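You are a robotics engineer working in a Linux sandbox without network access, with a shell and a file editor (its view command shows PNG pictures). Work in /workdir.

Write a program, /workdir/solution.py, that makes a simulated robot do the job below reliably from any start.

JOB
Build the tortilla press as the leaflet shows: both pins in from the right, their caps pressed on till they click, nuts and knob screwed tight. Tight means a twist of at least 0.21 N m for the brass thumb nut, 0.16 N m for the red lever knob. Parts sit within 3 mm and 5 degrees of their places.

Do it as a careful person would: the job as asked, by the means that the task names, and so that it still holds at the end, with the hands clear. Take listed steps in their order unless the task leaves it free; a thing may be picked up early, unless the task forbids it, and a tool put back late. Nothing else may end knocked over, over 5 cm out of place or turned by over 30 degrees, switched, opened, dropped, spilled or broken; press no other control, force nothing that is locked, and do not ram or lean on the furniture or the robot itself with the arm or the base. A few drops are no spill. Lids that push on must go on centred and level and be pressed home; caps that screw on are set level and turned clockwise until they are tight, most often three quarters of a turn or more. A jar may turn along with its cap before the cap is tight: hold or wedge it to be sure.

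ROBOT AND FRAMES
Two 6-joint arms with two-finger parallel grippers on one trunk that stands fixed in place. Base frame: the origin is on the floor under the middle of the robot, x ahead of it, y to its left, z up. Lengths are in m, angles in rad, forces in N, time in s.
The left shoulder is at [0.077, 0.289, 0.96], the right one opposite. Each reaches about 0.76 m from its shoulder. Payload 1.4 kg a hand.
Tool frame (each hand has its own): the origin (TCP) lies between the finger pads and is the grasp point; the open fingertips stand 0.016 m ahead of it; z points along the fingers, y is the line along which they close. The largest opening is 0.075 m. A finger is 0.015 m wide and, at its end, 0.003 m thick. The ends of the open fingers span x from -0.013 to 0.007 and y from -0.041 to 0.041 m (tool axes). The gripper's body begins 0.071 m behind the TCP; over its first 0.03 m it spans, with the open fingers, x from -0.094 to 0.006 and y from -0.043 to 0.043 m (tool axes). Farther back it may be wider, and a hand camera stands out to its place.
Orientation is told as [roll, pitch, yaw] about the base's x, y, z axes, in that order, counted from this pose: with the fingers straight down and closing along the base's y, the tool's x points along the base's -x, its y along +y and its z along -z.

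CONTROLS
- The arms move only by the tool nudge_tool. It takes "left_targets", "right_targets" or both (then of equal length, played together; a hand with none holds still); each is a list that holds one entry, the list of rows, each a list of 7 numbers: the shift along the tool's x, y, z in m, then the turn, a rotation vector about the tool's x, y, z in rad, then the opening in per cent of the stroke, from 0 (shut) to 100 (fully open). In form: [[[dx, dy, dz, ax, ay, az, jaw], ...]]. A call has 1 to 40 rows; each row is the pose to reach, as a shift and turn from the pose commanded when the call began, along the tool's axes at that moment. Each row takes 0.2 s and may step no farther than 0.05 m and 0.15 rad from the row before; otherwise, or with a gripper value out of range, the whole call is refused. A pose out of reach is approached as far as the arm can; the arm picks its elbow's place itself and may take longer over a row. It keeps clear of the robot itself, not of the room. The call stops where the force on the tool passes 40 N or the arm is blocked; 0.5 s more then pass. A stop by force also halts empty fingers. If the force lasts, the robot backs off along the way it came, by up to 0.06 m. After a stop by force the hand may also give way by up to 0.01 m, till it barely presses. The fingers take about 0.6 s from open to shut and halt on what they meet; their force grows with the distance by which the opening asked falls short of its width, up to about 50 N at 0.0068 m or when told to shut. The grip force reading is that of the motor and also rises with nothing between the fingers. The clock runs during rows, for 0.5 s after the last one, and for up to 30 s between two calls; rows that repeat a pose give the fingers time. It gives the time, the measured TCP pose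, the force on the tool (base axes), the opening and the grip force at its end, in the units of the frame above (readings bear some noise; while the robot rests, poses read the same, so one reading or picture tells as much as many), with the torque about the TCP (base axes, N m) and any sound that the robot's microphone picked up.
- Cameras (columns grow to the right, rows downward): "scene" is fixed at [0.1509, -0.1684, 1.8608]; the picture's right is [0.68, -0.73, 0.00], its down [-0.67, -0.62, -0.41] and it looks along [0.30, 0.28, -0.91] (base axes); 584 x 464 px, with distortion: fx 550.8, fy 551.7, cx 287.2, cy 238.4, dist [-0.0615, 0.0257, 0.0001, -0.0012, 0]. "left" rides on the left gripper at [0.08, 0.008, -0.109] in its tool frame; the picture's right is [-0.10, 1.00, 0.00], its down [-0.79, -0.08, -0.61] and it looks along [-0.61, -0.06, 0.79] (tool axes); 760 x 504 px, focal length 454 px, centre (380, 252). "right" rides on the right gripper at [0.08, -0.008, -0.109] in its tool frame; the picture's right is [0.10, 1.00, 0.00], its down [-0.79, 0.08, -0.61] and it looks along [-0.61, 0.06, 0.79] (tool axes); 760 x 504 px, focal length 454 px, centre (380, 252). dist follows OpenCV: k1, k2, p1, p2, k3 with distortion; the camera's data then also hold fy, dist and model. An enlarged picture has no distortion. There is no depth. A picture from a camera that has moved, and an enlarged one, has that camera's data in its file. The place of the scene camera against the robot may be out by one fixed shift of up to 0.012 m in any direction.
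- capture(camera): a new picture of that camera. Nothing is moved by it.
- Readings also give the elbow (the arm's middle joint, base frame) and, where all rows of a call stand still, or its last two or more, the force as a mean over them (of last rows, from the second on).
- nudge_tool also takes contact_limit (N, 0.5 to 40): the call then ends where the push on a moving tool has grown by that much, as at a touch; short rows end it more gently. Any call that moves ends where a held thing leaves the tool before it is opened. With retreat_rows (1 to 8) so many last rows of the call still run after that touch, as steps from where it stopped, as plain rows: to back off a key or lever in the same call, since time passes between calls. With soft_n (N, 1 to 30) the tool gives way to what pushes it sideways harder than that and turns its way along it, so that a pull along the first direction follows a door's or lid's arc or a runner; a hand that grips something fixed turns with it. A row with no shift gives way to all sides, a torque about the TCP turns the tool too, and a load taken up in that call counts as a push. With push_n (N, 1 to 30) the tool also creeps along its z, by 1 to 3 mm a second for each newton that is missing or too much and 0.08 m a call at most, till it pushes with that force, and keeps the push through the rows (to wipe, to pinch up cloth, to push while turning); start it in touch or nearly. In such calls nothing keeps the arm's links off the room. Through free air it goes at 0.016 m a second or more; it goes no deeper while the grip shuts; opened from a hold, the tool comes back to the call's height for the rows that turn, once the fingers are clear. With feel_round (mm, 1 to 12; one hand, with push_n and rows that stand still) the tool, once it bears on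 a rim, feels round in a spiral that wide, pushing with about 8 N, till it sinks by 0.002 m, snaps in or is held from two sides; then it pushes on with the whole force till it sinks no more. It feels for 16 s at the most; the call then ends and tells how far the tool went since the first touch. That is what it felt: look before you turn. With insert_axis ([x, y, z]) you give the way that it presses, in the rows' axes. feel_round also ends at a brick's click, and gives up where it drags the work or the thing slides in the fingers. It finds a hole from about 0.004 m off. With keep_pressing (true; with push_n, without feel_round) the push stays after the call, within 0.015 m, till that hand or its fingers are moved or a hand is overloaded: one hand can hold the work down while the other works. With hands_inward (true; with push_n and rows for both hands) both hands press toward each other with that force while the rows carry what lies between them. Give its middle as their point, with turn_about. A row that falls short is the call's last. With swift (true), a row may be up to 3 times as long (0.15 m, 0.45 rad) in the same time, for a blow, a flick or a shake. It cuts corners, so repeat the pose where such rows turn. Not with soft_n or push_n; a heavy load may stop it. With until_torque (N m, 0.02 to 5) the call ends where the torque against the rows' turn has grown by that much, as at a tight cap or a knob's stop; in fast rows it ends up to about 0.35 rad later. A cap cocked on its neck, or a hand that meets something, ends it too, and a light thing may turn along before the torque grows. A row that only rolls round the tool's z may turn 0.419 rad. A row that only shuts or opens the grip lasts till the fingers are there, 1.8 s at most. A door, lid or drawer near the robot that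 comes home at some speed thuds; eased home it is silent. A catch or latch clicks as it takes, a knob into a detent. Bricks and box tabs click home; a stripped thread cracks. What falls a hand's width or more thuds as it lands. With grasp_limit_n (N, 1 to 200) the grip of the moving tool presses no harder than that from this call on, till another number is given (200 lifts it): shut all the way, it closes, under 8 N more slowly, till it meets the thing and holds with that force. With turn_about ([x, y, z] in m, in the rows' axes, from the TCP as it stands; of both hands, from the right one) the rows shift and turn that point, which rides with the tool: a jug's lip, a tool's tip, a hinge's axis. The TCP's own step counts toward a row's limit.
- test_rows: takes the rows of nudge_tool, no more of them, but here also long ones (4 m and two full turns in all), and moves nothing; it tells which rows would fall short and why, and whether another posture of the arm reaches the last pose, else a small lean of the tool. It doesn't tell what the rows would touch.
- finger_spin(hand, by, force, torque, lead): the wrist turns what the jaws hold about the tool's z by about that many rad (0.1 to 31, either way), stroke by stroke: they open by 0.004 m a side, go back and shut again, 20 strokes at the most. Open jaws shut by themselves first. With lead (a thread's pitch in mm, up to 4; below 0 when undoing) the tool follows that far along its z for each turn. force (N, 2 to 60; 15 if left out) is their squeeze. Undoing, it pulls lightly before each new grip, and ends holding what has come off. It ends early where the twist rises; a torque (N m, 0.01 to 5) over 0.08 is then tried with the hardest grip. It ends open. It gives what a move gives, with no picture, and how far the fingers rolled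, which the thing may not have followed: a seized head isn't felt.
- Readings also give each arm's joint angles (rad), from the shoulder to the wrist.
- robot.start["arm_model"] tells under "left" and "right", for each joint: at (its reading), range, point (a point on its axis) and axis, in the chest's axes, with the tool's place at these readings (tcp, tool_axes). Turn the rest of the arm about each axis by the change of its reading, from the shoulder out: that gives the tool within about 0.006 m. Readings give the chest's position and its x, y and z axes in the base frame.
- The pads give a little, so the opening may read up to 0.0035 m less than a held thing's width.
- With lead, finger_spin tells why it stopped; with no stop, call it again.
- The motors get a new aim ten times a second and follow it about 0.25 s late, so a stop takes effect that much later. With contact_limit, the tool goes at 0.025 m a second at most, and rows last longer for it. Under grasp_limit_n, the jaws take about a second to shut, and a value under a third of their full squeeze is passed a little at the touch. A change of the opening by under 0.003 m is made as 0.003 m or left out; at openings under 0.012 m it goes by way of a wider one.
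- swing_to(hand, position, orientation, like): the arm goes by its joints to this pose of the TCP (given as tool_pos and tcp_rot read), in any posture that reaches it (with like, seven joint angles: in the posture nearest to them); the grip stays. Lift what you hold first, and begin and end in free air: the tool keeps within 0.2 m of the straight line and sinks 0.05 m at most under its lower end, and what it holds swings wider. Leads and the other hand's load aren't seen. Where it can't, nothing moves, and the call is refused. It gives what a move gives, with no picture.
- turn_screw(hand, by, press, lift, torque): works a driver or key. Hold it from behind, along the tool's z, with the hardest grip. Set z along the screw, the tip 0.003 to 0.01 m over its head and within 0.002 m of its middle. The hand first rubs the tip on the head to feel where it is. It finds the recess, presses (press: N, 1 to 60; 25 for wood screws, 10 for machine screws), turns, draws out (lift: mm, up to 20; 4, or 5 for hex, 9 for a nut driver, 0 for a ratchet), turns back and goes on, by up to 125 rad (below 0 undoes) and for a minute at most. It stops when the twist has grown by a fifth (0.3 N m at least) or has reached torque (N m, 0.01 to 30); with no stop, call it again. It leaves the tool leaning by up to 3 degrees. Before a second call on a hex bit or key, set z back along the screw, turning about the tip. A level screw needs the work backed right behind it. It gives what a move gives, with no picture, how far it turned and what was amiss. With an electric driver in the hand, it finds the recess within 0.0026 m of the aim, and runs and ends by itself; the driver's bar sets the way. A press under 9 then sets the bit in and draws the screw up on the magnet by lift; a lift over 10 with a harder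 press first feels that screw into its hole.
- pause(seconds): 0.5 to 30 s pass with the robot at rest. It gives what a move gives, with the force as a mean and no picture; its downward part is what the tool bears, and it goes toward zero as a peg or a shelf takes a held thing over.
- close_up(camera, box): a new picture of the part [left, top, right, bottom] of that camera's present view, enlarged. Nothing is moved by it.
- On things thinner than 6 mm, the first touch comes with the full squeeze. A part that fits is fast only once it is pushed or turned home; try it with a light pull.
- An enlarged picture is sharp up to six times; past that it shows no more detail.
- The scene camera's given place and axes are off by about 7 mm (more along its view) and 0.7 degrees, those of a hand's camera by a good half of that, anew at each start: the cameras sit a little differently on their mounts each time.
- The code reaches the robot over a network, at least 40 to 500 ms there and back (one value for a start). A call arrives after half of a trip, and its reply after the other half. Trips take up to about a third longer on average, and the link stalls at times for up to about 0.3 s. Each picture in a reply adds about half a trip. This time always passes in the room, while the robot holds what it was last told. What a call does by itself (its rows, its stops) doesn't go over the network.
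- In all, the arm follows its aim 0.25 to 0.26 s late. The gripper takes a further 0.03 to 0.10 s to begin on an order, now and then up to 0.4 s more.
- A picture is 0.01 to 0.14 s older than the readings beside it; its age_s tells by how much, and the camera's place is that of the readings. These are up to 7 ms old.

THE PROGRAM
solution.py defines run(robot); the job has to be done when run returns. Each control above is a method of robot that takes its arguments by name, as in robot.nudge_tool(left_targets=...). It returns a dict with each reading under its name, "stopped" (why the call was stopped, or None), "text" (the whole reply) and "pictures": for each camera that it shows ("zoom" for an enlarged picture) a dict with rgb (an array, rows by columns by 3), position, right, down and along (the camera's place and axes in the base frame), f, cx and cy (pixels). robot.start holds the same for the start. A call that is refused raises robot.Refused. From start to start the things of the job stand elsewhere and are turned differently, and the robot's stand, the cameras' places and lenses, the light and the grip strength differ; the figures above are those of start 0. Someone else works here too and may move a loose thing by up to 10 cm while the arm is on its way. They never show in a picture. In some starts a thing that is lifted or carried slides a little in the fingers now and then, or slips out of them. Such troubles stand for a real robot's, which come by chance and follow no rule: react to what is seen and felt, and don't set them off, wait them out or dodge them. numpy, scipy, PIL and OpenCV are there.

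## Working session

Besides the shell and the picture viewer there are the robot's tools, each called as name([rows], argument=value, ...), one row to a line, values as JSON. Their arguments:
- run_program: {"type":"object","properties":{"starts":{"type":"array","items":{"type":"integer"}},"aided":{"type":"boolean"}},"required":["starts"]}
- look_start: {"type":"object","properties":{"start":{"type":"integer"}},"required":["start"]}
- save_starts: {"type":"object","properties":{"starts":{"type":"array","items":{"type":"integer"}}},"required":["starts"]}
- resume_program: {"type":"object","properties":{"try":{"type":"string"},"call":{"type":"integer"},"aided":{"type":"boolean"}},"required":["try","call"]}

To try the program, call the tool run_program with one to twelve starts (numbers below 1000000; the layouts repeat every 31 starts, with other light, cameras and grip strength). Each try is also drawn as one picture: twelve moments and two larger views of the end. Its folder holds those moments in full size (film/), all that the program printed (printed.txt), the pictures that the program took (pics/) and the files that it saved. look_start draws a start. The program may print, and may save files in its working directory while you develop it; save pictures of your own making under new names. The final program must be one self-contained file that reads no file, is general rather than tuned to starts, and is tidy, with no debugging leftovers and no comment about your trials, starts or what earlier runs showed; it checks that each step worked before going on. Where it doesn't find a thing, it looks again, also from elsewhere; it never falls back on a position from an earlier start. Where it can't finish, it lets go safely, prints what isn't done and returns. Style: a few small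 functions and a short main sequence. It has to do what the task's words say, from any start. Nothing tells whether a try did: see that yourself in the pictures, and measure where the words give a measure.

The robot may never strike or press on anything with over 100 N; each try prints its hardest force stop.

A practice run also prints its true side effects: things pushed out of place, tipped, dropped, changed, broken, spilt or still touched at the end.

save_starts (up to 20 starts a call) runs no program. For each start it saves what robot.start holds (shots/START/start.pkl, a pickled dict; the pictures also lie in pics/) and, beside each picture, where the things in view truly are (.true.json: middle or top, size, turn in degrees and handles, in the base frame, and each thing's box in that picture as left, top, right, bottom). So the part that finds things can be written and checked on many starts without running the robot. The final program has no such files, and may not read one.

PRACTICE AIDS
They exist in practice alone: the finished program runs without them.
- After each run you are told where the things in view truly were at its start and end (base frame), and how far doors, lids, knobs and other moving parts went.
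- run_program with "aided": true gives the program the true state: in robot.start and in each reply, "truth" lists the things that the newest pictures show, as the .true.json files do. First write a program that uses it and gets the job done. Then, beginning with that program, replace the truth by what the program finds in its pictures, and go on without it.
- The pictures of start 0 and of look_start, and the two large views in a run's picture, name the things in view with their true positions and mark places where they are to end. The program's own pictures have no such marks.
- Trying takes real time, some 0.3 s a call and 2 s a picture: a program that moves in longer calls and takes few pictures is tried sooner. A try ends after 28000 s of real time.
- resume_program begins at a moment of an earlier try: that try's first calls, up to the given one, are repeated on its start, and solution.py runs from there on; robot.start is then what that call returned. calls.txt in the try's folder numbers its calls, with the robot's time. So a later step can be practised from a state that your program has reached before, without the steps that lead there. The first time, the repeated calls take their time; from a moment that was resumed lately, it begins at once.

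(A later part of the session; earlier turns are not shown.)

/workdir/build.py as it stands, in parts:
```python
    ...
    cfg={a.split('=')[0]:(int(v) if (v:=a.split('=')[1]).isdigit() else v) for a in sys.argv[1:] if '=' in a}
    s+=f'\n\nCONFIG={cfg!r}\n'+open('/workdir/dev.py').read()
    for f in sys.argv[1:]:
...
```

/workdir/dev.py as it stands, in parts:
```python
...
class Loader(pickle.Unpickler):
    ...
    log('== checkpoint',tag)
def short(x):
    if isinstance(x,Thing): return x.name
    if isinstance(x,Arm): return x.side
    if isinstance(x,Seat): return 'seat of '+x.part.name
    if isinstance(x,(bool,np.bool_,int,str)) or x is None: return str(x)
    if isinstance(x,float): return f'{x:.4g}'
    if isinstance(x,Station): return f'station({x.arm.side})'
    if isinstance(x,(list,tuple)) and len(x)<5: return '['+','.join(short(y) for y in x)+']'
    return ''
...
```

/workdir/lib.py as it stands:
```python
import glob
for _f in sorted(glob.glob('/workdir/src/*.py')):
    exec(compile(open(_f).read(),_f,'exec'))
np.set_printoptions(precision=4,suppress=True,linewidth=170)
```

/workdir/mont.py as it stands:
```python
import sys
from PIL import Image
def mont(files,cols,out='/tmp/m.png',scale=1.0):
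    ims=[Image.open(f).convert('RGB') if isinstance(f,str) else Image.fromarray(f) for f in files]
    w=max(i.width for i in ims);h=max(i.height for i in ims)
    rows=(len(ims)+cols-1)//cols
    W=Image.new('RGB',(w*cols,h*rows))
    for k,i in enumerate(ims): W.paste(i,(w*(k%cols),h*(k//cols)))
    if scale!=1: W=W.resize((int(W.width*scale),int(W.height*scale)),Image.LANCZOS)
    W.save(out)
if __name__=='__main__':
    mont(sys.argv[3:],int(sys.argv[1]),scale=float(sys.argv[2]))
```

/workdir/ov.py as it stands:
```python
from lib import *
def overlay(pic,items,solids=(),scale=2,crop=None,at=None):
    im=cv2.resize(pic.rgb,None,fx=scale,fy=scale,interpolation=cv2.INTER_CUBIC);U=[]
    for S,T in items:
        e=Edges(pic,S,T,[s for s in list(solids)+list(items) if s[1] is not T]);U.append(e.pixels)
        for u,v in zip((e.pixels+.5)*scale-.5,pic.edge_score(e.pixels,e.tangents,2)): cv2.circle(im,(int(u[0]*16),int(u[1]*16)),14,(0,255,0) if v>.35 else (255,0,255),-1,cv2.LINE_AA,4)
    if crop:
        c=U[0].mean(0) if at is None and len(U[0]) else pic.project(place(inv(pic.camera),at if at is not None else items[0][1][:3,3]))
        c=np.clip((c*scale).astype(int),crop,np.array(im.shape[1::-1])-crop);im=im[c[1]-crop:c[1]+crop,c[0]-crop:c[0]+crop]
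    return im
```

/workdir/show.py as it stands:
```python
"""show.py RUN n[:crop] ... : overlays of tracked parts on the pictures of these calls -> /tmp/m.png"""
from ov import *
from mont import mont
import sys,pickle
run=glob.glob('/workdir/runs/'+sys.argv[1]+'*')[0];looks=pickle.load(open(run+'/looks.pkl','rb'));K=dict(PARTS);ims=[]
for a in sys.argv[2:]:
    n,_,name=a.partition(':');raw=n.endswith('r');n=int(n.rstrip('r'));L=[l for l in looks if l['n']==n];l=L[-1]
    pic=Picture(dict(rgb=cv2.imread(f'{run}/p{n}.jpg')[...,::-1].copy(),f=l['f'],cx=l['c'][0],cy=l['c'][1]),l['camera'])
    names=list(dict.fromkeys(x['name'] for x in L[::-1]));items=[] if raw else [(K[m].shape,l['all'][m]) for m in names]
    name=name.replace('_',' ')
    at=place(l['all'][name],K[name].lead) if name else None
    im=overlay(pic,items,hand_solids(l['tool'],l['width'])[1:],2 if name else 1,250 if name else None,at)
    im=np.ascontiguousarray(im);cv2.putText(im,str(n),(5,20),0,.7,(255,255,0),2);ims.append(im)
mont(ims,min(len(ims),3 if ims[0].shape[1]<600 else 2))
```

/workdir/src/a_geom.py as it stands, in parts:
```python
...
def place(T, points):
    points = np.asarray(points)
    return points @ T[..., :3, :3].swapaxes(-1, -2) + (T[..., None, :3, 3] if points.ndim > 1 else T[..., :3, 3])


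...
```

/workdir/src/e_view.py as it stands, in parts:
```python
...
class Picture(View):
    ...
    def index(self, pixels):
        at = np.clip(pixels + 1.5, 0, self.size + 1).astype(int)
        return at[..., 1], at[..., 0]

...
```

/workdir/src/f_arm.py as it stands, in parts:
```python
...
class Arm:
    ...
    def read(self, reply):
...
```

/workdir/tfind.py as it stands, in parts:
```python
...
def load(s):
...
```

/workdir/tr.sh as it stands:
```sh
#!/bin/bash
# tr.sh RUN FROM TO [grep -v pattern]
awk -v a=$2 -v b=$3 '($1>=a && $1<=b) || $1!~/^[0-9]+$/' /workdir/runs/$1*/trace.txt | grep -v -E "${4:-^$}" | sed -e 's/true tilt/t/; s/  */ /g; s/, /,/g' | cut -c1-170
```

```bash
cd /workdir && ./tr.sh 012 54 135
```

```text
 54 137.7 . nudge l 2 w39.8 g56.1 F[1.6,-0.3,-5.2] T[-0.02,-0.02,-0.03] 
 55 138.8 . nudge l 2 w39.8 g56.1 F[-0.3,-0.6,-4.8] T[0.01,0.0,0.0] 
 55 138.8 settled 0.4
 56 138.8 see l plate n365 sh0.73 m0.67 [ 0.0 -0.0 -0.0] [-0.0 -0.0 -0.0] err[-4.4 6.1 0.2] t 1 yaw -94.0
 57 138.8 see r base n433 sh0.61 m0.47 [ 0.1 -0.1 0.1] [-0.0 0.0 0.0] err[-5.2 6.2 -0.3] t 0 yaw -94.0
 57 138.8 see r plate n475 sh0.68 m0.53 [0.6 0.6 0.4] [ 0.0 -0.1 0.1] err[-4.2 6.8 0.5] t 1 yaw -94.0
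 58 140.7 . nudge l 2 w39.8 g56.0 F[-1.3,0.2,-4.9] T[0.01,-0.02,0.02] 
 59 142.0 . nudge l 2 w39.8 g56.3 F[1.0,-0.1,-4.0] T[0.01,0.03,-0.05] 
 60 143.1 . nudge l 2 w39.8 g56.2 F[-1.4,0.4,-4.8] T[-0.02,0.01,-0.01] 
 61 144.2 . nudge l 2 w39.8 g56.0 F[-0.6,-0.2,-5.7] T[-0.01,0.02,0.01] 
 62 145.2 . nudge l 2 w39.8 g55.4 F[1.2,-0.1,-4.0] T[0.01,0.01,-0.01] 
 62 145.2 settled 1.4
 63 145.2 see l plate n365 sh0.74 m0.67 [-0.0 -0.0 -0.0] [-0.0 -0.0 -0.0] err[-4.3 6.3 0.3] t 0 yaw -94.0
 64 145.2 see r base n435 sh0.59 m0.46 [ 0.1 -0.1 0.1] [-0.0 0.0 0.0] err[-5.5 6.4 -0.3] t 0 yaw -94.0
 64 145.2 see r plate n476 sh0.68 m0.54 [ 0.4 0.1 -0.1] [ 0.0 -0.1 -0.0] err[-4.0 6.4 0.1] t 0 yaw -94.0
 65 147.0 . nudge l 2 w39.8 g56.0 F[-0.8,-0.1,-5.1] T[-0.05,0.0,0.0] 
 66 148.0 . nudge l 2 w39.8 g56.0 F[1.3,-0.4,-5.0] T[0.02,-0.01,-0.02] 
 67 149.1 . nudge l 2 w39.8 g55.8 F[-1.0,-0.4,-3.5] T[-0.02,0.0,0.01] 
 68 150.2 . nudge l 2 w39.8 g55.9 F[1.1,-0.5,-4.5] T[-0.01,-0.01,-0.01] 
 68 150.2 settled 0.5
 68 150.2 < align None offset [-0.3 -0.3 27.1] turn [-0.0 -0.0 -0.1] cpu 1
 68 150.2 > drive left seat of plate
 69 151.2 . nudge l 2 w39.8 g56.2 F[-0.2,-0.1,-3.1] T[0.02,0.01,0.0] 
 70 152.3 . nudge l 2 w39.8 g56.5 F[-1.4,0.5,-3.6] T[0.02,0.01,0.02] 
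 71 153.4 . nudge l 2 w39.8 g55.7 F[-0.6,0.5,-3.6] T[-0.03,0.01,-0.01] 
 72 154.5 . nudge l 2 w39.8 g55.7 F[-0.8,0.6,-3.6] T[0.03,-0.01,0.0] 
 73 155.6 . nudge l 2 w39.8 g56.1 F[-0.6,0.1,-3.9] T[-0.01,0.0,0.03] 
 74 156.6 . nudge l 2 w39.8 g55.7 F[-0.3,0.1,-4.2] T[-0.01,-0.02,0.0] 
 75 157.7 . nudge l 2 w39.8 g56.3 F[-1.5,0.7,-2.8] T[0.0,-0.01,-0.02] 
 76 158.8 . nudge l 2 w39.8 g55.9 F[0.6,-0.1,-4.4] T[0.0,0.01,0.02] 
 77 159.9 . nudge l 2 w39.8 g56.3 F[1.0,-0.2,-1.7] T[0.21,0.22,0.02] 
 77 159.9 < drive True offset [-1.7 -0.1 0.7] turn [-0.1 0.0 0.0] cpu 0
 78 159.9 see l plate n365 sh0.73 m0.67 [-0.1 -0.0 0.0] [ 0.0 -0.1 -0.0] err[-5.4 6.4 -0.4] t 1 yaw -94.0
 78 159.9 < insert None offset [-1.8 -0.1 0.8] turn [-0.1 -0.1 -0.0] cpu 2
 78 159.9 > let_go left base
 79 161.3 . nudge l 2 w39.8 g55.8 F[0.0,-0.6,-1.1] T[0.28,0.06,0.04] 
 80 163.2 . nudge l 4 {'grasp_limit_n': 200} w55.9 g0.1 F[-0.22,0.04,-0.37] T[-0.02,0.02,0.0] 
 81 164.8 . nudge l 5 w55.9 g0.0 F[0.5,0.8,-0.8] T[0.0,-0.02,0.0] 
 81 164.8 > make_room long pin
 81 164.8 == checkpoint fetch
 81 164.8 > fetch long pin [station(left),station(right)]
 81 164.8 > inspect long pin
 81 164.8 > park left
 82 171.2 . nudge l 27 w55.9 g0.1 F[0.18,0.02,-0.66] T[-0.03,-0.01,0.01] 
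 83 176.1 . nudge r 20 w75.0 g0.0 F[-1.39,-0.54,-0.06] T[0.0,-0.02,-0.02] 
 84 176.1 see r base n428 sh0.71 m0.63 [ 1.5 -1.2 -1.2] [-0.0 0.1 -0.1] err[-5.1 5.6 -0.3] t 0 yaw -94.0
 84 176.1 > way_round right long pin
 84 176.1 < way_round 3.825 cpu 0
 84 176.1 see r long pin n324 sh0.72 m0.57 [-4.0 -2.8 1.7] [-0.2 0.8 0.0] err[-0.5 6.0 0.1] t 90 yaw 0.0
 85 180.3 . nudge r 14 w75.0 g0.0 F[1.49,0.71,-0.02] T[-0.02,0.02,0.0] 
 86 180.3 see r base n222 sh0.69 m0.56 [1.3 0.3 0.5] [ 0.2 0.2 -0.4] err[-4.7 5.4 -0.4] t 0 yaw -94.0
 86 180.3 > way_round right long pin
 86 180.3 < way_round 1.77 cpu 0
 86 180.3 see r long pin n325 sh0.66 m0.54 [-2.7 1.5 0.4] [ 0.0 -0.8 0.0] err[-0.8 5.4 2.1] t 90 yaw 0.0
 86 180.3 < inspect True cpu 1
 86 180.3 > plan_fetch long pin [station(left),station(right)]
 86 180.3 < plan_fetch [station(right),station(right),] cpu 0
 86 180.3 > pick_up long pin station(right)
 86 180.3 > park left
 86 180.3 > take_hold long pin station(right)
 87 187.6 . nudge r 30 w35.0 g0.0 F[-0.09,0.03,0.7] T[-0.03,0.01,0.01] 
 88 187.6 see r base n60 sh0.77 m0.68 [0.1 0.2 1.4] [ 0.1 0.1 -0.1] err[-4.0 5.8 -0.3] t 0 yaw -94.0
 88 187.6 see r plate n189 sh0.65 m0.38 [3.7 0.6 0.8] [ 2.1 -2.7 1.1] err[-2.2 5.2 2.5] t 0 yaw -94.0
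 88 187.6 see r long pin n307 sh0.69 m0.54 [ 1.6 0.1 -0.6] [-0.5 0.5 0.0] err[-0.4 5.4 1.5] t 90 yaw 0.0
 89 189.3 . nudge r 3 w35.0 g0.1 F[0.6,-0.7,1.8] T[-0.01,0.03,0.01] 
 89 189.3 settled 1.2
 90 189.3 see r base n57 sh0.75 m0.70 [ 0.2 -1.0 -0.5] [-0.1 0.0 -0.0] err[-4.2 5.5 -0.4] t 0 yaw -94.0
 90 189.3 NOT r plate n181 sh0.62 m0.31 [-2.9 0.7 0.0] [ 0.0 -0.1 -0.3] err[-0.7 5.2 2.5] t 0 yaw -94.0
 90 189.3 see r long pin n303 sh0.71 m0.52 [ 0.4 0.7 -0.0] [-0.1 0.1 0.0] err[-0.3 5.1 1.4] t 90 yaw 0.0
 91 191.1 . nudge r 4 w35.0 g0.0 F[0.1,0.0,0.9] T[-0.01,0.04,-0.01] 
 92 192.6 . nudge r 4 {'grasp_limit_n': 200} w17.7 g55.9 F[-0.58,-0.24,0.0] T[-0.03,-0.02,0.05] 
 93 194.3 . nudge r 5 w17.7 g55.8 F[0.7,-0.2,-2.0] T[-0.02,0.0,0.0] 
 93 194.3 < fetch station(right) cpu 2
 93 194.3 > carry station(right)
 94 194.3 see r base n91 sh0.73 m0.70 [0.1 0.5 0.2] [ 0.1 0.4 -0.3] err[-3.9 5.8 -0.4] t 0 yaw -94.0
 94 194.3 see r plate n39 sh0.72 m0.59 [-0.0 0.1 -0.7] [-0.1 -0.1 0.0] err[-0.4 5.6 2.3] t 0 yaw -94.0
 94 194.3 see r long pin n167 sh0.72 m0.55 [ 3.0 0.5 -0.3] [ -0.2 -11.6 -0.0] err[0.5 4.6 0.6] t 101 yaw 53.0
 95 197.4 . nudge r 10 w17.7 g55.5 F[0.1,0.04,0.29] T[-0.01,0.0,-0.03] 
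 95 197.4 < carry cpu 0
 95 197.4 > post_watcher right seat of long pin
 96 204.9 . nudge l 30 w55.9 g0.1 F[-1.79,-0.34,-0.05] T[0.02,-0.02,0.04] 
 96 204.9 < post_watcher left offset [ -3.1 3.1 201.7] turn [0.2 0.5 0.0] cpu 1
 96 204.9 == checkpoint insert
 96 204.9 > insert right seat of long pin left
 96 204.9 > align right seat of long pin left
 97 204.9 see r base n260 sh0.68 m0.55 [ 2.7 -1.0 -0.3] [-0.1 0.0 -0.3] err[-3.6 5.7 -0.4] t 0 yaw -94.0
 97 204.9 see r plate n89 sh0.48 m0.44 [-2.4 1.0 -0.8] [-0.2 0.7 0.8] err[-1.7 6.3 1.7] t 0 yaw -94.0
 97 204.9 NOT r long pin n254 sh0.59 m0.23 [-0.2 -0.7 -0.8] [-1.7 3.0 -0.0] err[-5.4 7.7 18.9] t 100 yaw 119.0
 98 204.9 see r base n263 sh0.69 m0.56 [ 0.3 -0.4 0.1] [-0.0 -0.0 0.0] err[-3.6 5.7 -0.4] t 0 yaw -94.0
 98 204.9 see r plate n86 sh0.50 m0.41 [-0.6 0.5 -0.3] [-0.1 0.2 0.5] err[-2.2 6.7 1.4] t 0 yaw -94.0
 98 204.9 see r long pin n157 sh0.72 m0.38 [ 3.2 -0.3 -2.4] [ -0.9 -11.3 0.0] err[-1.8 8.4 -0.7] t 100 yaw 119.0
 99 204.9 see l base n70 sh0.69 m0.66 [-2.4 -1.1 0.4] [-0.1 0.3 -0.1] err[-4.4 6.1 -0.4] t 0 yaw -94.0
 99 204.9 see l plate n245 sh0.55 m0.50 [-0.6 -0.2 0.8] [-0.4 -0.3 -0.2] err[-4.0 6.6 1.3] t 0 yaw -94.0
 99 204.9 see l long pin n163 sh0.60 m0.57 [ 0.0 -0.0 0.6] [0.1 0.0 0.0] err[-3.0 8.9 -0.4] t 100 yaw 119.0
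 100 207.5 . nudge r 3 w17.7 g55.7 F[-1.2,1.2,0.6] T[-0.07,0.0,-0.01] 
 101 208.6 . nudge r 2 w17.7 g56.0 F[-0.6,0.9,-0.6] T[-0.04,0.06,-0.06] 
 102 209.7 . nudge r 2 w17.7 g56.2 F[-0.3,0.4,0.0] T[-0.03,-0.04,0.01] 
 103 210.8 . nudge r 2 w17.7 g55.9 F[-0.6,1.3,-1.4] T[-0.02,0.01,0.03] 
 104 211.9 . nudge r 2 w17.7 g56.1 F[0.3,-0.7,-0.3] T[0.0,0.01,-0.01] 
 104 211.9 settled 1.4
 105 211.9 see r base n250 sh0.63 m0.54 [-0.1 -0.1 0.7] [ 0.0 -0.1 0.0] err[-5.6 6.1 -0.4] t 0 yaw -94.0
 105 211.9 see r plate n109 sh0.63 m0.51 [-0.4 0.1 0.1] [-0.0 0.0 0.2] err[-4.3 6.4 1.3] t 0 yaw -94.0
 105 211.9 see r long pin n162 sh0.62 m0.45 [ 0.3 -0.1 -0.8] [-0.1 0.0 0.0] err[-8.5 12.0 15.4] t 99 yaw 118.0
 106 211.9 see l base n66 sh0.78 m0.69 [0.0 0.2 0.0] [ 0.0 -0.0 -0.0] err[-5.7 6.4 -0.4] t 0 yaw -94.0
 106 211.9 see l plate n275 sh0.52 m0.51 [-0.0 -0.1 -0.2] [-0.2 0.0 -0.1] err[-4.5 6.6 1.3] t 0 yaw -94.0
 106 211.9 see l long pin n210 sh0.59 m0.45 [ 0.3 0.1 -1.3] [-0.1 -0.0 0.0] err[-8.6 13.3 15.3] t 99 yaw 118.0
 107 213.7 . nudge r 2 w17.7 g56.2 F[1.7,-0.2,-1.6] T[-0.01,0.02,-0.03] 
 108 214.8 . nudge r 2 w17.7 g56.9 F[-0.6,1.0,-0.3] T[-0.01,0.04,0.03] 
 109 215.9 . nudge r 2 w17.7 g56.3 F[-1.3,0.0,0.3] T[0.0,0.02,0.05] 
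 110 217.0 . nudge r 2 w17.7 g55.8 F[0.9,0.9,-1.3] T[0.0,0.01,0.0] 
 111 218.0 . nudge r 2 w17.7 g55.9 F[1.7,0.0,-1.4] T[-0.01,0.02,-0.01] 
 111 218.0 settled 1.3
 112 218.0 see r base n247 sh0.64 m0.55 [ 0.3 -0.0 0.8] [ 0.0 0.0 -0.1] err[-5.9 6.2 -0.4] t 0 yaw -94.0
 112 218.0 see r plate n116 sh0.61 m0.49 [-0.2 -0.1 0.0] [-0.1 -0.0 0.1] err[-4.7 6.3 1.2] t 0 yaw -94.0
 112 218.0 see r long pin n162 sh0.54 m0.40 [0.1 0.0 0.1] [0.0 0.0 0.0] err[-8.3 13.2 15.5] t 99 yaw 117.0
 113 218.0 see l base n66 sh0.77 m0.70 [0.0 0.2 0.0] [ 0.0 -0.0 -0.0] err[-5.7 6.2 -0.4] t 0 yaw -94.0
 113 218.0 see l plate n305 sh0.53 m0.55 [-0.0 0.0 -0.1] [-0.1 0.0 -0.0] err[-4.5 6.3 1.2] t 0 yaw -94.0
 113 218.0 see l long pin n177 sh0.59 m0.59 [-0.0 0.2 0.1] [-0.1 -0.0 -0.0] err[-8.3 13.1 15.6] t 99 yaw 117.0
 114 220.0 . nudge r 2 w17.7 g56.5 F[0.0,1.1,-1.9] T[-0.03,0.0,0.01] 
 115 221.0 . nudge r 2 w17.7 g55.6 F[0.7,0.6,-1.0] T[-0.03,0.05,-0.01] 
 116 222.1 . nudge r 2 w17.7 g55.9 F[-0.2,-0.4,-0.9] T[-0.04,0.01,-0.04] 
 117 223.2 . nudge r 2 w17.7 g56.0 F[0.1,0.5,-0.5] T[-0.08,0.03,-0.05] 
 118 224.3 . nudge r 2 w17.7 g56.1 F[-0.3,-0.1,-0.7] T[-0.05,0.01,0.0] 
 118 224.3 settled 1.4
 119 224.3 see r base n245 sh0.64 m0.55 [ 0.0 -0.1 -0.1] [-0.1 0.0 -0.0] err[-5.7 6.3 -0.4] t 0 yaw -94.0
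 119 224.3 see r plate n120 sh0.59 m0.51 [-0.1 -0.1 -0.1] [-0.0 0.0 0.0] err[-4.7 6.2 1.2] t 0 yaw -94.0
 119 224.3 see r long pin n159 sh0.54 m0.45 [0.0 0.0 0.2] [-0.0 -0.1 0.0] err[-8.1 12.9 16.1] t 100 yaw 118.0
 120 224.3 see l base n67 sh0.74 m0.69 [0.0 0.1 0.1] [ 0.0 -0.0 -0.0] err[-5.7 6.3 -0.4] t 0 yaw -94.0
 120 224.3 see l plate n310 sh0.52 m0.54 [-0.0 0.0 -0.1] [-0.0 0.0 -0.0] err[-4.6 6.2 1.1] t 0 yaw -94.0
 120 224.3 see l long pin n177 sh0.58 m0.59 [0.0 0.1 0.0] [-0.0 -0.0 -0.0] err[-8.1 12.8 16.2] t 100 yaw 118.0
 121 226.1 . nudge r 2 w17.7 g56.4 F[-0.1,-0.4,-0.6] T[-0.03,-0.03,0.0] 
 122 227.1 . nudge r 2 w17.7 g56.4 F[-1.2,0.1,-1.3] T[-0.03,0.01,0.0] 
 123 228.2 . nudge r 2 w17.7 g55.9 F[0.7,0.8,-1.3] T[0.02,-0.02,-0.01] 
 124 229.3 . nudge r 2 w17.7 g56.3 F[-0.6,0.5,-0.5] T[-0.01,-0.03,0.02] 
 125 230.4 . nudge r 2 w17.7 g56.3 F[-0.1,0.7,0.0] T[-0.03,0.02,0.01] 
 125 230.4 settled 0.9
 126 230.4 see r base n258 sh0.66 m0.55 [ 0.7 -0.6 -0.1] [-0.0 -0.0 -0.1] err[-5.7 6.2 -0.4] t 0 yaw -94.0
 126 230.4 see r plate n103 sh0.63 m0.54 [-0.1 -0.1 0.1] [-0.0 0.0 0.0] err[-4.7 6.1 1.1] t 0 yaw -94.0
 126 230.4 see r long pin n158 sh0.61 m0.49 [0.0 0.0 0.0] [-0.0 -0.0 0.0] err[-8.3 13.2 15.7] t 100 yaw 117.0
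 127 230.4 see l base n67 sh0.73 m0.67 [0.0 0.1 0.1] [ 0.0 -0.0 -0.0] err[-5.7 6.3 -0.4] t 0 yaw -94.0
 127 230.4 see l plate n301 sh0.51 m0.54 [-0.0 0.0 -0.0] [-0.0 0.0 -0.0] err[-4.6 6.1 1.1] t 0 yaw -94.0
 127 230.4 see l long pin n179 sh0.59 m0.59 [-0.1 0.3 0.1] [-0.0 -0.0 0.0] err[-8.2 13.1 15.8] t 100 yaw 117.0
 127 230.4 < align None offset [ 0.1 0.5 188.3] turn [-0.0 0.0 0.1] cpu 2
 127 230.4 > drive right seat of long pin
 128 232.2 . nudge r 2 w17.7 g56.3 F[-0.5,0.6,-0.2] T[0.0,0.01,0.01] 
 129 233.2 . nudge r 2 w17.7 g55.5 F[0.5,0.3,-0.2] T[0.02,0.01,-0.01] 
 130 234.3 . nudge r 2 w17.7 g56.2 F[-0.3,-0.8,-0.8] T[0.05,0.03,0.14] 
 131 235.4 . nudge r 2 w17.7 g56.2 F[0.5,-2.0,0.3] T[0.0,-0.01,0.05] 
 132 238.1 . nudge r 10 w17.7 g56.3 F[-2.3,-4.2,0.8] T[-0.14,-0.01,0.06] 
 133 240.8 . nudge r 10 w17.7 g55.9 F[-1.5,-5.8,-0.9] T[-0.12,0.01,0.01] 
 134 243.5 . nudge r 10 w17.7 g55.8 F[-3.2,-7.4,0.7] T[-0.23,0.02,0.09] 
 134 243.5 < drive False offset [ 5.1 -0.0 175.2] turn [ 0.2 -1.1 -0.3] cpu 0
 135 243.5 see r base n274 sh0.64 m0.54 [-1.3 -0.1 -0.6] [-0.1 0.1 0.1] err[-6.3 5.3 -0.4] t 0 yaw -94.0
 135 243.5 see r plate n112 sh0.62 m0.54 [-0.1 -0.0 -0.2] [-0.1 0.1 0.1] err[-5.4 6.2 1.1] t 0 yaw -94.0
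 135 243.5 NOT r long pin n145 sh0.60 m0.30 [ 0.6 -0.2 1.1] [-0.3 0.6 -0.0] err[-7.9 14.9 15.1] t 100 yaw 115.0
 File "solution.py",line 1646,in run
 try: (globals().get('experiment') or _run)(Dev.robot)
 ~~~~~~~~~~~~~~~~~~~~~~~~~~~~~~~~~~~~~^^^^^^^^^^^
 File "solution.py",line 1527,in run
 join(cell,seat)
 ~~~~^^^^^^^^^^^^
 File "solution.py",line 1498,in place_part
 insert(cell,arm,seat,post_watcher(cell,arm,seat))
 ~~~~~~^^^^^^^^^^^^^^^^^^^^^^^^^^^^^^^^^^^^^^^^^^^^^^^^
 File "solution.py",line 1607,in g
 try: r=f(*a,**k)
 ~^^^^^^^^
 File "solution.py",line 1484,in insert
 raise Trouble(f"the {part.name} does not go into its place")
<run_path>.Trouble: the long pin does not go into its place
```

View /workdir/runs/012_start4/film.png

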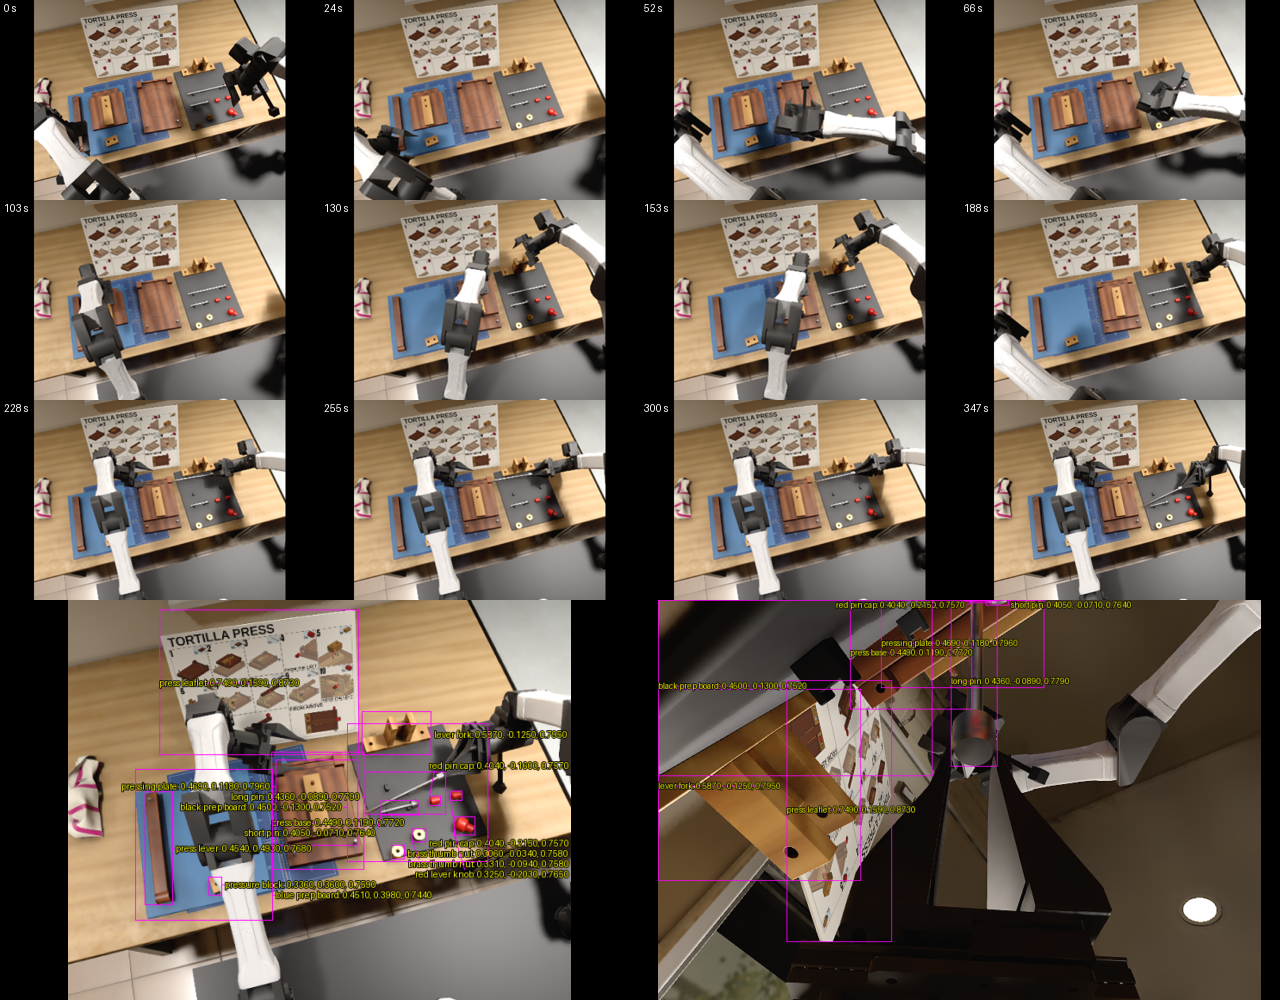

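```bash
cd /workdir && python show.py 012 90 94 97 98 105 106
```

```text
(no output)
```

View /tmp/m.png

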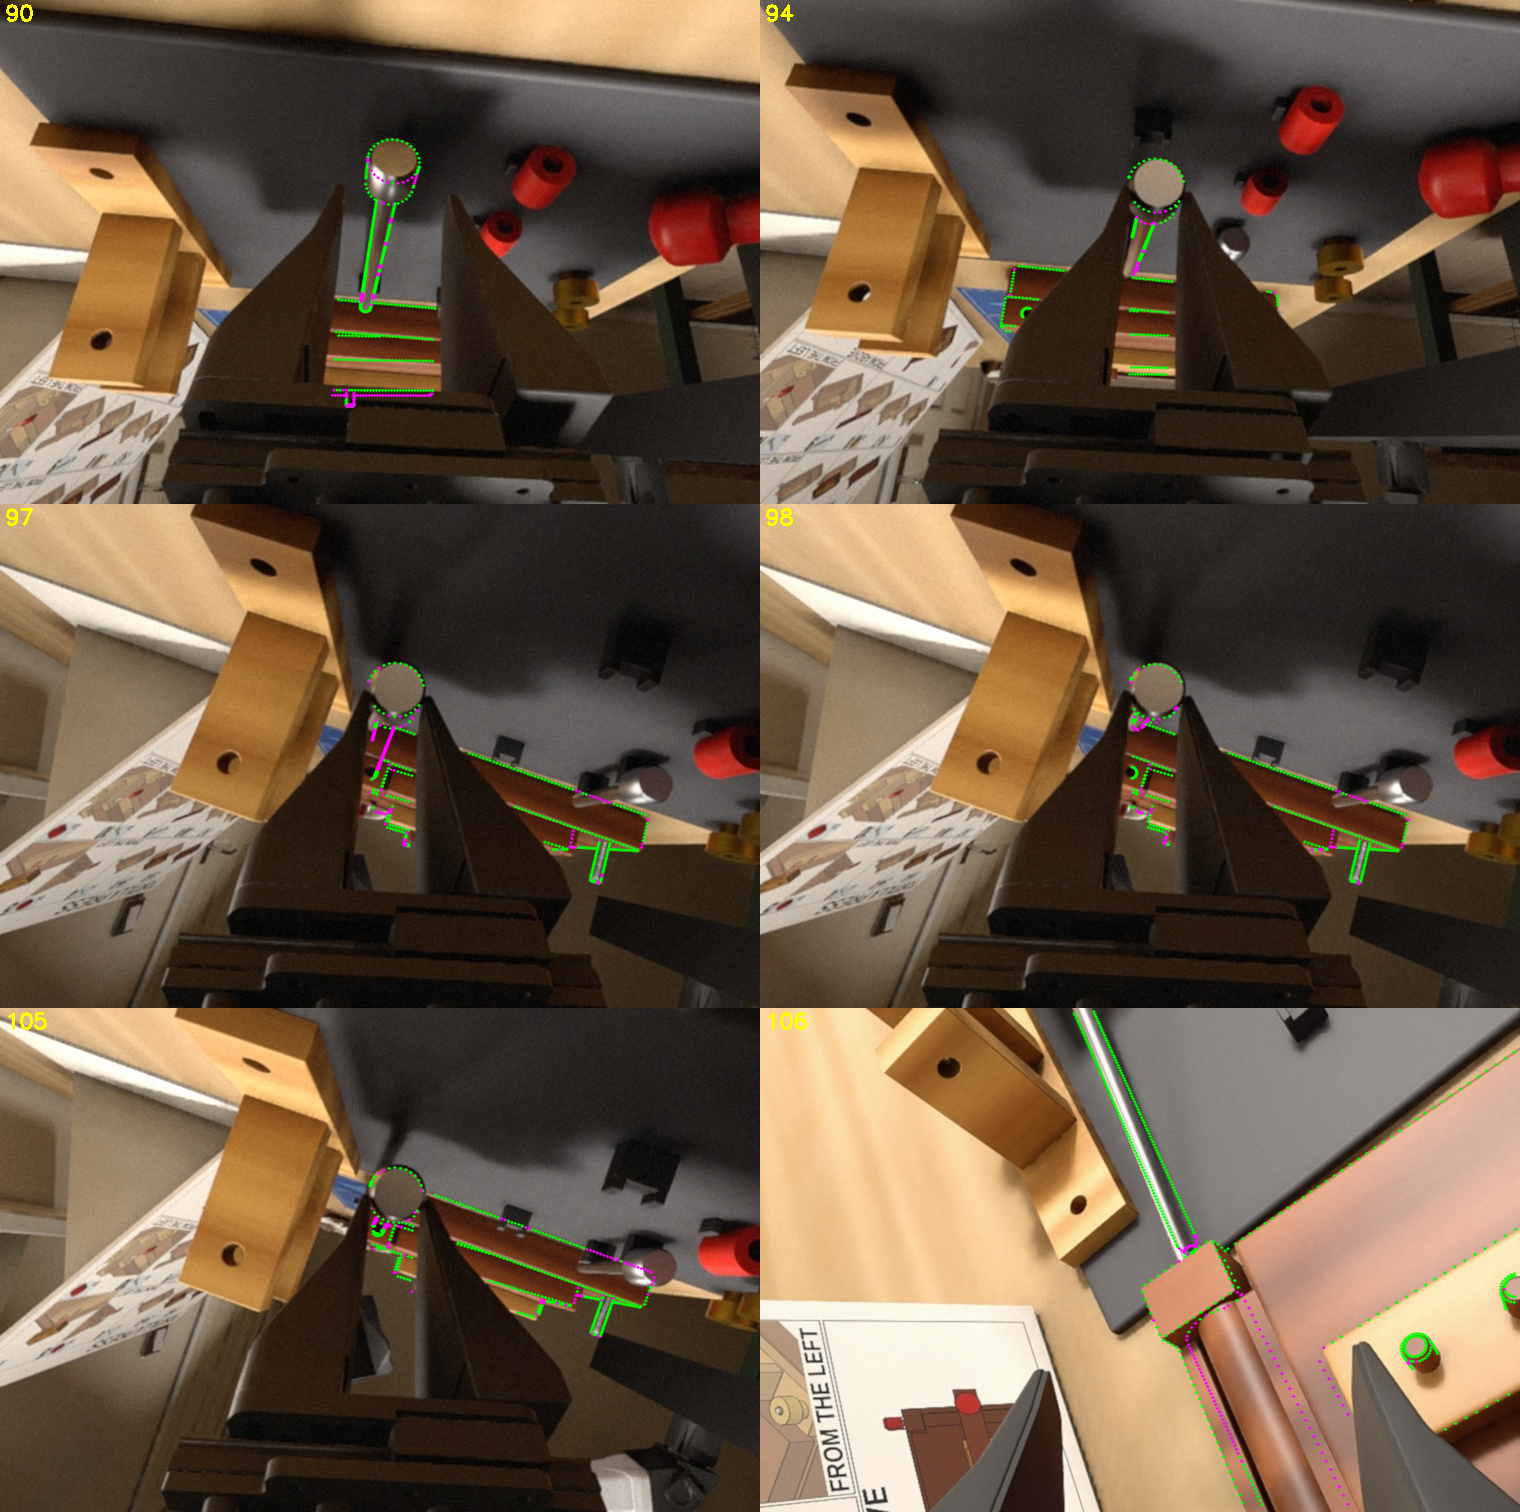

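```bash
cd /workdir && cat > cp.py <<'E'
from lib import *
import pickle,sys
CONFIG={}
_src=open('/workdir/dev.py').read()
exec(_src[:_src.index('def short')])
def load_cp(run,n):
    return Loader(open(glob.glob(f'/workdir/runs/{run}*')[0]+f'/cp_{n}.pkl','rb')).load()[1]
np.set_printoptions(precision=3,suppress=True,linewidth=170,floatmode='maxprec')
E
python - <<'E'
from cp import *
c=load_cp('012',96);a=c.arms[1];print(a.grasp.tool, place(a.grasp.tool,[0,0,.015]))
E
python show.py 012 84r 86r
```

```text
[[ 0.499 -0.     0.867 -0.015]
 [-0.    -1.    -0.     0.   ]
 [ 0.867  0.    -0.499  0.015]
 [ 0.     0.     0.     1.   ]] [-0.002  0.     0.008]
```

View /tmp/m.png

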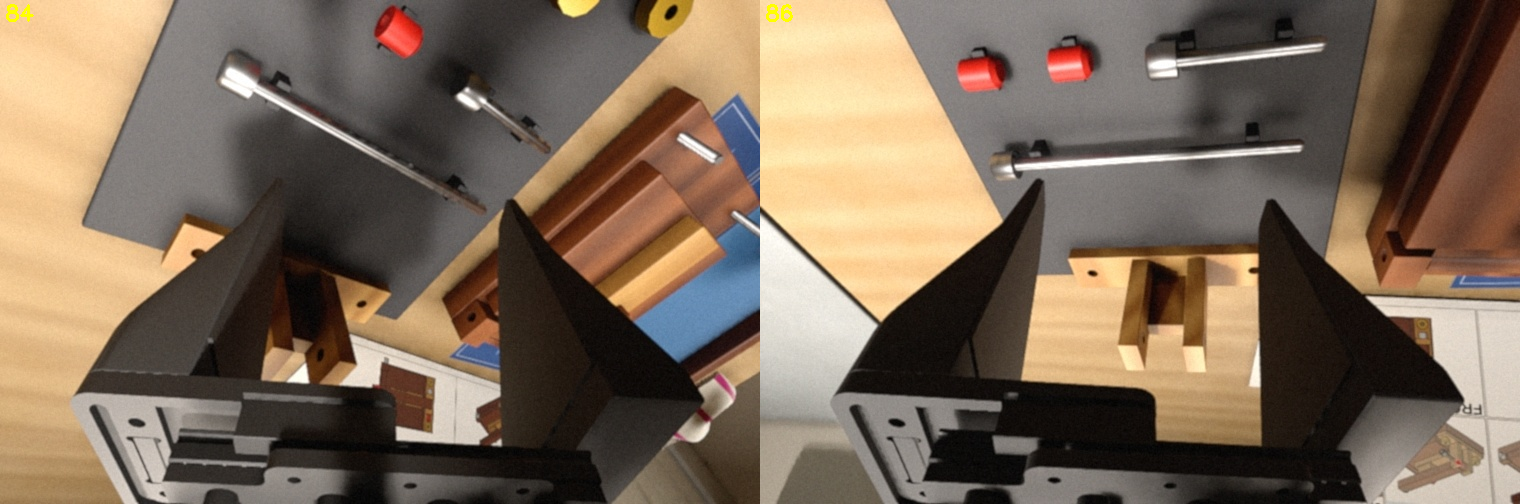

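```bash
cd /workdir && ./tr.sh 012 135 200 'see . (base|plate)|File|~|\^' | cut -c1-150 | head -90
```

```text
 135 243.5 NOT r long pin n145 sh0.60 m0.30 [ 0.6 -0.2 1.1] [-0.3 0.6 -0.0] err[-7.9 14.9 15.1] t 100 yaw 115.0
 136 243.5 see r long pin n185 sh0.62 m0.34 [4.1 0.4 4.0] [ -1.3 -17.3 0.0] err[ -2.5 6.3 -13.4] t 100 yaw 115.0
 137 246.8 . nudge r 9 w17.7 g55.7 F[-0.8,0.1,0.0] T[-0.07,0.03,0.0] 
 137 246.8 > align right seat of long pin left
 138 246.8 see r long pin n214 sh0.67 m0.49 [ 2.6 -0.3 6.1] [ 0.5 -1.2 0.0] err[-6.9 3.9 11.3] t 100 yaw 114.0
 139 246.8 see l long pin n196 sh0.59 m0.42 [-0.1 -0.3 -1.6] [-0.0 0.0 -0.0] err[-6.4 5.1 11.5] t 100 yaw 114.0
 140 248.6 . nudge r 2 w17.7 g55.6 F[-1.2,0.6,-0.7] T[-0.07,0.0,-0.05] 
 141 249.7 . nudge r 2 w17.7 g56.0 F[-0.8,-0.1,1.6] T[-0.41,0.05,-0.14] 
 142 250.8 . nudge r 2 w17.7 g56.1 F[-0.3,-1.1,0.9] T[-0.17,0.01,-0.04] 
 143 251.9 . nudge r 2 w17.7 g56.4 F[0.1,-1.4,2.5] T[-0.49,0.02,-0.08] 
 144 252.9 . nudge r 2 w17.7 g55.3 F[-0.5,-0.2,0.8] T[-0.23,0.0,-0.1] 
 144 252.9 settled 1.1
 145 252.9 see r long pin n209 sh0.63 m0.45 [ 0.0 -0.0 0.1] [-0.0 0.0 0.0] err[-7.9 5.1 15.8] t 100 yaw 111.0
 146 252.9 see l long pin n201 sh0.58 m0.39 [ 0.1 -0.1 0.5] [ 0.0 0.0 -0.0] err[-7.9 4.6 15.8] t 100 yaw 111.0
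 147 254.8 . nudge r 2 w17.7 g56.3 F[-0.9,-1.1,1.6] T[-0.53,0.06,-0.14] 
 148 255.8 . nudge r 2 w17.7 g56.1 F[-0.6,0.4,-0.6] T[-0.11,0.02,-0.02] 
 149 256.9 . nudge r 2 w17.7 g55.5 F[-1.2,0.4,-0.7] T[-0.04,0.0,-0.03] 
 150 258.0 . nudge r 2 w17.7 g56.0 F[-1.1,0.8,-0.7] T[-0.07,0.01,-0.03] 
 151 259.1 . nudge r 2 w17.7 g55.9 F[1.4,-1.2,-0.3] T[-0.14,-0.02,0.02] 
 151 259.1 settled 1.9
 152 259.1 see r long pin n209 sh0.52 m0.37 [ 0.1 -0.0 0.0] [0.0 0.0 0.0] err[-7.9 5.4 17.6] t 101 yaw 108.0
 153 259.1 see l long pin n164 sh0.55 m0.53 [ 0.1 -0.2 0.1] [ 0.0 0.0 -0.0] err[-7.9 5.2 17.6] t 101 yaw 108.0
 154 260.9 . nudge r 2 w17.7 g55.9 F[1.1,-0.9,3.4] T[-0.72,0.06,-0.22] 
 155 261.9 . nudge r 2 w17.7 g56.3 F[-1.4,0.1,-0.3] T[-0.06,-0.01,0.0] 
 156 263.0 . nudge r 2 w17.7 g55.9 F[0.0,0.6,2.8] T[-0.72,0.08,-0.14] 
 157 264.1 . nudge r 2 w17.7 g55.8 F[1.2,-1.0,0.9] T[0.03,-0.01,0.03] 
 158 265.1 . nudge r 2 w17.7 g56.1 F[0.1,-0.6,0.1] T[-0.02,-0.01,-0.01] 
 158 265.1 settled 0.8
 159 265.1 see r long pin n211 sh0.53 m0.42 [ 0.1 -0.0 0.1] [-0.0 -0.0 0.0] err[-8.0 4.2 17.4] t 101 yaw 110.0
 160 265.1 see l long pin n165 sh0.56 m0.53 [ 0.0 -0.0 -0.0] [-0.0 0.0 -0.0] err[-8.0 4.1 17.4] t 101 yaw 110.0
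 161 267.0 . nudge r 2 w17.7 g56.2 F[1.7,0.1,-0.1] T[-0.26,0.01,-0.02] 
 162 268.1 . nudge r 2 w17.7 g56.7 F[0.5,0.4,3.5] T[-0.64,0.04,-0.2] 
 163 269.2 . nudge r 2 w17.7 g56.6 F[-0.8,-0.2,0.8] T[-0.08,-0.02,-0.01] 
 164 270.3 . nudge r 2 w17.7 g55.9 F[0.0,-0.7,0.8] T[-0.22,0.02,-0.03] 
 164 270.3 settled 0.4
 165 270.3 see r long pin n210 sh0.63 m0.42 [0.1 0.0 0.2] [-0.0 -0.0 0.0] err[-7.8 4.0 16.2] t 101 yaw 110.0
 166 270.3 see l long pin n160 sh0.56 m0.58 [ 0.0 -0.1 -0.0] [-0.0 0.0 -0.0] err[-7.9 4.0 16.2] t 101 yaw 110.0
 166 270.3 < align None offset [ 0.1 -0.2 188.8] turn [-0.1 0.0 0.3] cpu 1
 166 270.3 > drive right seat of long pin
 167 272.1 . nudge r 2 w17.7 g56.4 F[1.2,-0.9,0.2] T[-0.32,0.06,-0.1] 
 168 273.2 . nudge r 2 w17.7 g56.3 F[-2.2,-3.4,1.4] T[-0.02,0.02,0.11] 
 169 276.0 . nudge r 10 w17.7 g56.0 F[-2.1,-2.7,0.0] T[-0.04,0.0,0.03] 
 169 276.0 < drive False offset [ 6.5 0.1 184.3] turn [ 0.5 -1.2 -1.1] cpu 0
 170 276.0 see r long pin n233 sh0.67 m0.48 [ 0.4 -0.1 0.4] [ 0.2 -1.6 0.0] err[-5.9 4.0 12.1] t 100 yaw 105.0
 171 277.7 . nudge r 3 w17.7 g56.4 F[-1.4,1.9,4.9] T[-0.85,0.13,-0.26] 
 171 277.7 > align right seat of long pin left
 172 277.7 see r long pin n263 sh0.72 m0.53 [ 1.0 -0.6 -0.9] [-0.9 -4.1 -0.0] err[-7.6 3.8 11.4] t 102 yaw 103.0
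 173 277.7 see l long pin n169 sh0.53 m0.47 [-0.0 0.4 0.2] [-0.0 -0.1 0.0] err[-7.1 3.8 11.6] t 102 yaw 103.0
 174 279.6 . nudge r 2 w17.7 g55.8 F[-10.4,2.1,28.8] T[-4.14,0.69,-1.37] 
 175 280.7 . nudge r 2 w17.7 g55.9 F[-4.6,0.4,15.3] T[-2.22,0.27,-0.45] STOP stopped in row 2 (right hand): the force on the tool passed its limit at 
 175 280.7 settled 20.3
 176 280.7 see r long pin n264 sh0.47 m0.52 [0.1 0.0 0.2] [0.0 0.0 0.0] err[-9.5 6.7 24.9] t 106 yaw 91.0
 177 280.7 see l long pin n190 sh0.52 m0.39 [ 0.5 -0.5 1.6] [ 0.1 0.1 -0.0] err[-9.6 5.2 24.6] t 106 yaw 91.0
 178 282.5 . nudge r 2 w17.7 g55.9 F[-0.8,-0.3,2.1] T[-0.39,0.05,-0.1] STOP stopped in row 2 (right hand): the force on the tool passed its limit at 4
 178 282.5 settled 21.9
 179 282.5 see r long pin n264 sh0.46 m0.50 [ 0.0 0.0 -0.0] [-0.0 0.0 -0.0] err[-9.1 5.2 24.7] t 106 yaw 89.0
 180 282.5 see l long pin n194 sh0.52 m0.33 [ 0.4 -0.8 -0.1] [ 0.1 0.1 -0.0] err[-9.6 5.0 24.3] t 106 yaw 89.0
 181 284.4 . nudge r 2 w17.7 g56.4 F[-2.5,0.7,5.6] T[-0.86,0.12,-0.26] STOP stopped in row 2 (right hand): the force on the tool passed its limit at 4
 181 284.4 settled 13.5
 182 284.4 see r long pin n264 sh0.50 m0.51 [0.0 0.1 0.0] [ 0.0 0.0 -0.0] err[-9.0 3.7 21.1] t 105 yaw 90.0
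 183 284.4 see l long pin n204 sh0.57 m0.39 [ 0.1 -0.2 -0.1] [-0.0 0.0 -0.0] err[-9.1 3.7 21.0] t 105 yaw 90.0
 184 286.1 . nudge r 2 w17.7 g56.5 F[-0.1,0.6,5.5] T[-0.64,0.08,-0.19] STOP stopped in row 2 (right hand): the force on the tool passed its limit at 4
 184 286.1 settled 14.5
 185 286.1 see r long pin n263 sh0.49 m0.52 [0.0 0.0 0.0] [ 0.0 0.0 -0.0] err[-9.2 3.9 20.7] t 105 yaw 90.0
 186 286.1 see l long pin n206 sh0.52 m0.36 [ 0.1 -0.1 0.1] [ 0.0 0.0 -0.0] err[-9.3 3.7 20.6] t 105 yaw 90.0
 187 288.0 . nudge r 2 w17.7 g56.2 F[-1.9,0.6,4.7] T[-0.57,0.08,-0.18] STOP stopped in row 2 (right hand): the force on the tool passed its limit at 4
 187 288.0 settled 14.1
 187 288.0 < align None offset [ -8.9 7.2 194.3] turn [ 1.2 -0.6 -3.0] cpu 1
 187 288.0 > drive right seat of long pin
 188 289.4 . nudge r 2 w17.7 g56.3 F[-1.1,1.2,7.1] T[-1.2,0.16,-0.36] STOP stopped in row 2 (right hand): the force on the tool passed its limit at 50
 189 290.6 . nudge r 10 w17.7 g56.0 F[-2.4,0.7,6.9] T[-0.96,0.11,-0.33] STOP stopped in row 3 (right hand): the force on the tool passed its limit at 
 189 290.6 < drive False offset [ -5.7 6.2 194.7] turn [ 1.2 -1.1 -3.4] cpu 0
 190 290.6 see r long pin n276 sh0.66 m0.54 [ 0.5 0.2 -0.7] [ 0.8 -2.9 0.0] err[-5.8 3.6 15.1] t 105 yaw 88.0
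 191 292.5 . nudge r 4 w17.7 g55.9 F[-2.2,0.7,9.9] T[-1.64,0.25,-0.5] STOP stopped in row 3 (right hand): the force on the tool passed its limit at 45
 191 292.5 > align right seat of long pin left
 192 292.5 see r long pin n282 sh0.69 m0.52 [-0.1 -0.1 -1.1] [ 0.2 -2.0 0.0] err[-4.5 5.8 13.3] t 105 yaw 86.0
 193 292.5 NOT l long pin n150 sh0.49 m0.25 [-0.3 0.8 0.3] [ 0.1 -0.1 0.0] err[-4.8 5.5 13.2] t 105 yaw 87.0
 194 294.6 . nudge r 3 w17.7 g56.2 F[-1.1,-1.6,10.5] T[-1.6,0.21,-0.35] STOP stopped in row 3 (right hand): the force on the tool passed its limit at 
 194 294.6 settled 11.7
 195 294.6 see r long pin n282 sh0.67 m0.55 [ 0.1 -0.1 -0.1] [-0.1 -0.1 0.0] err[-5.4 7.5 19.5] t 107 yaw 81.0
 196 294.6 NOT l long pin n196 sh0.43 m0.12 [-0.2 0.5 0.1] [-0.1 -0.0 0.0] err[-5.4 7.5 19.5] t 107 yaw 81.0
 197 296.5 . nudge r 3 w17.7 g55.8 F[-2.8,-0.6,7.8] T[-1.18,0.28,-0.43] STOP stopped in row 3 (right hand): the force on the tool passed its limit at 
 197 296.5 settled 16.0
 198 296.5 see r long pin n282 sh0.69 m0.52 [ 0.0 -0.0 -0.1] [-0.0 -0.0 0.0] err[-4.9 8.0 20.0] t 107 yaw 76.0
 199 296.5 NOT l long pin n188 sh0.42 m0.13 [-0.0 0.5 0.9] [-0.0 0.0 0.0] err[-4.9 8.0 20.0] t 107 yaw 76.0
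 200 298.3 . nudge r 3 w17.7 g56.5 F[-1.0,-0.6,10.0] T[-1.65,0.27,-0.35] STOP stopped in row 2 (right hand): the force on the tool passed its limit at
 200 298.3 settled 18.3
 try: (globals().get('experiment') or _run)(Dev.robot)
 join(cell,seat)
 insert(cell,arm,seat,post_watcher(cell,arm,seat))
```

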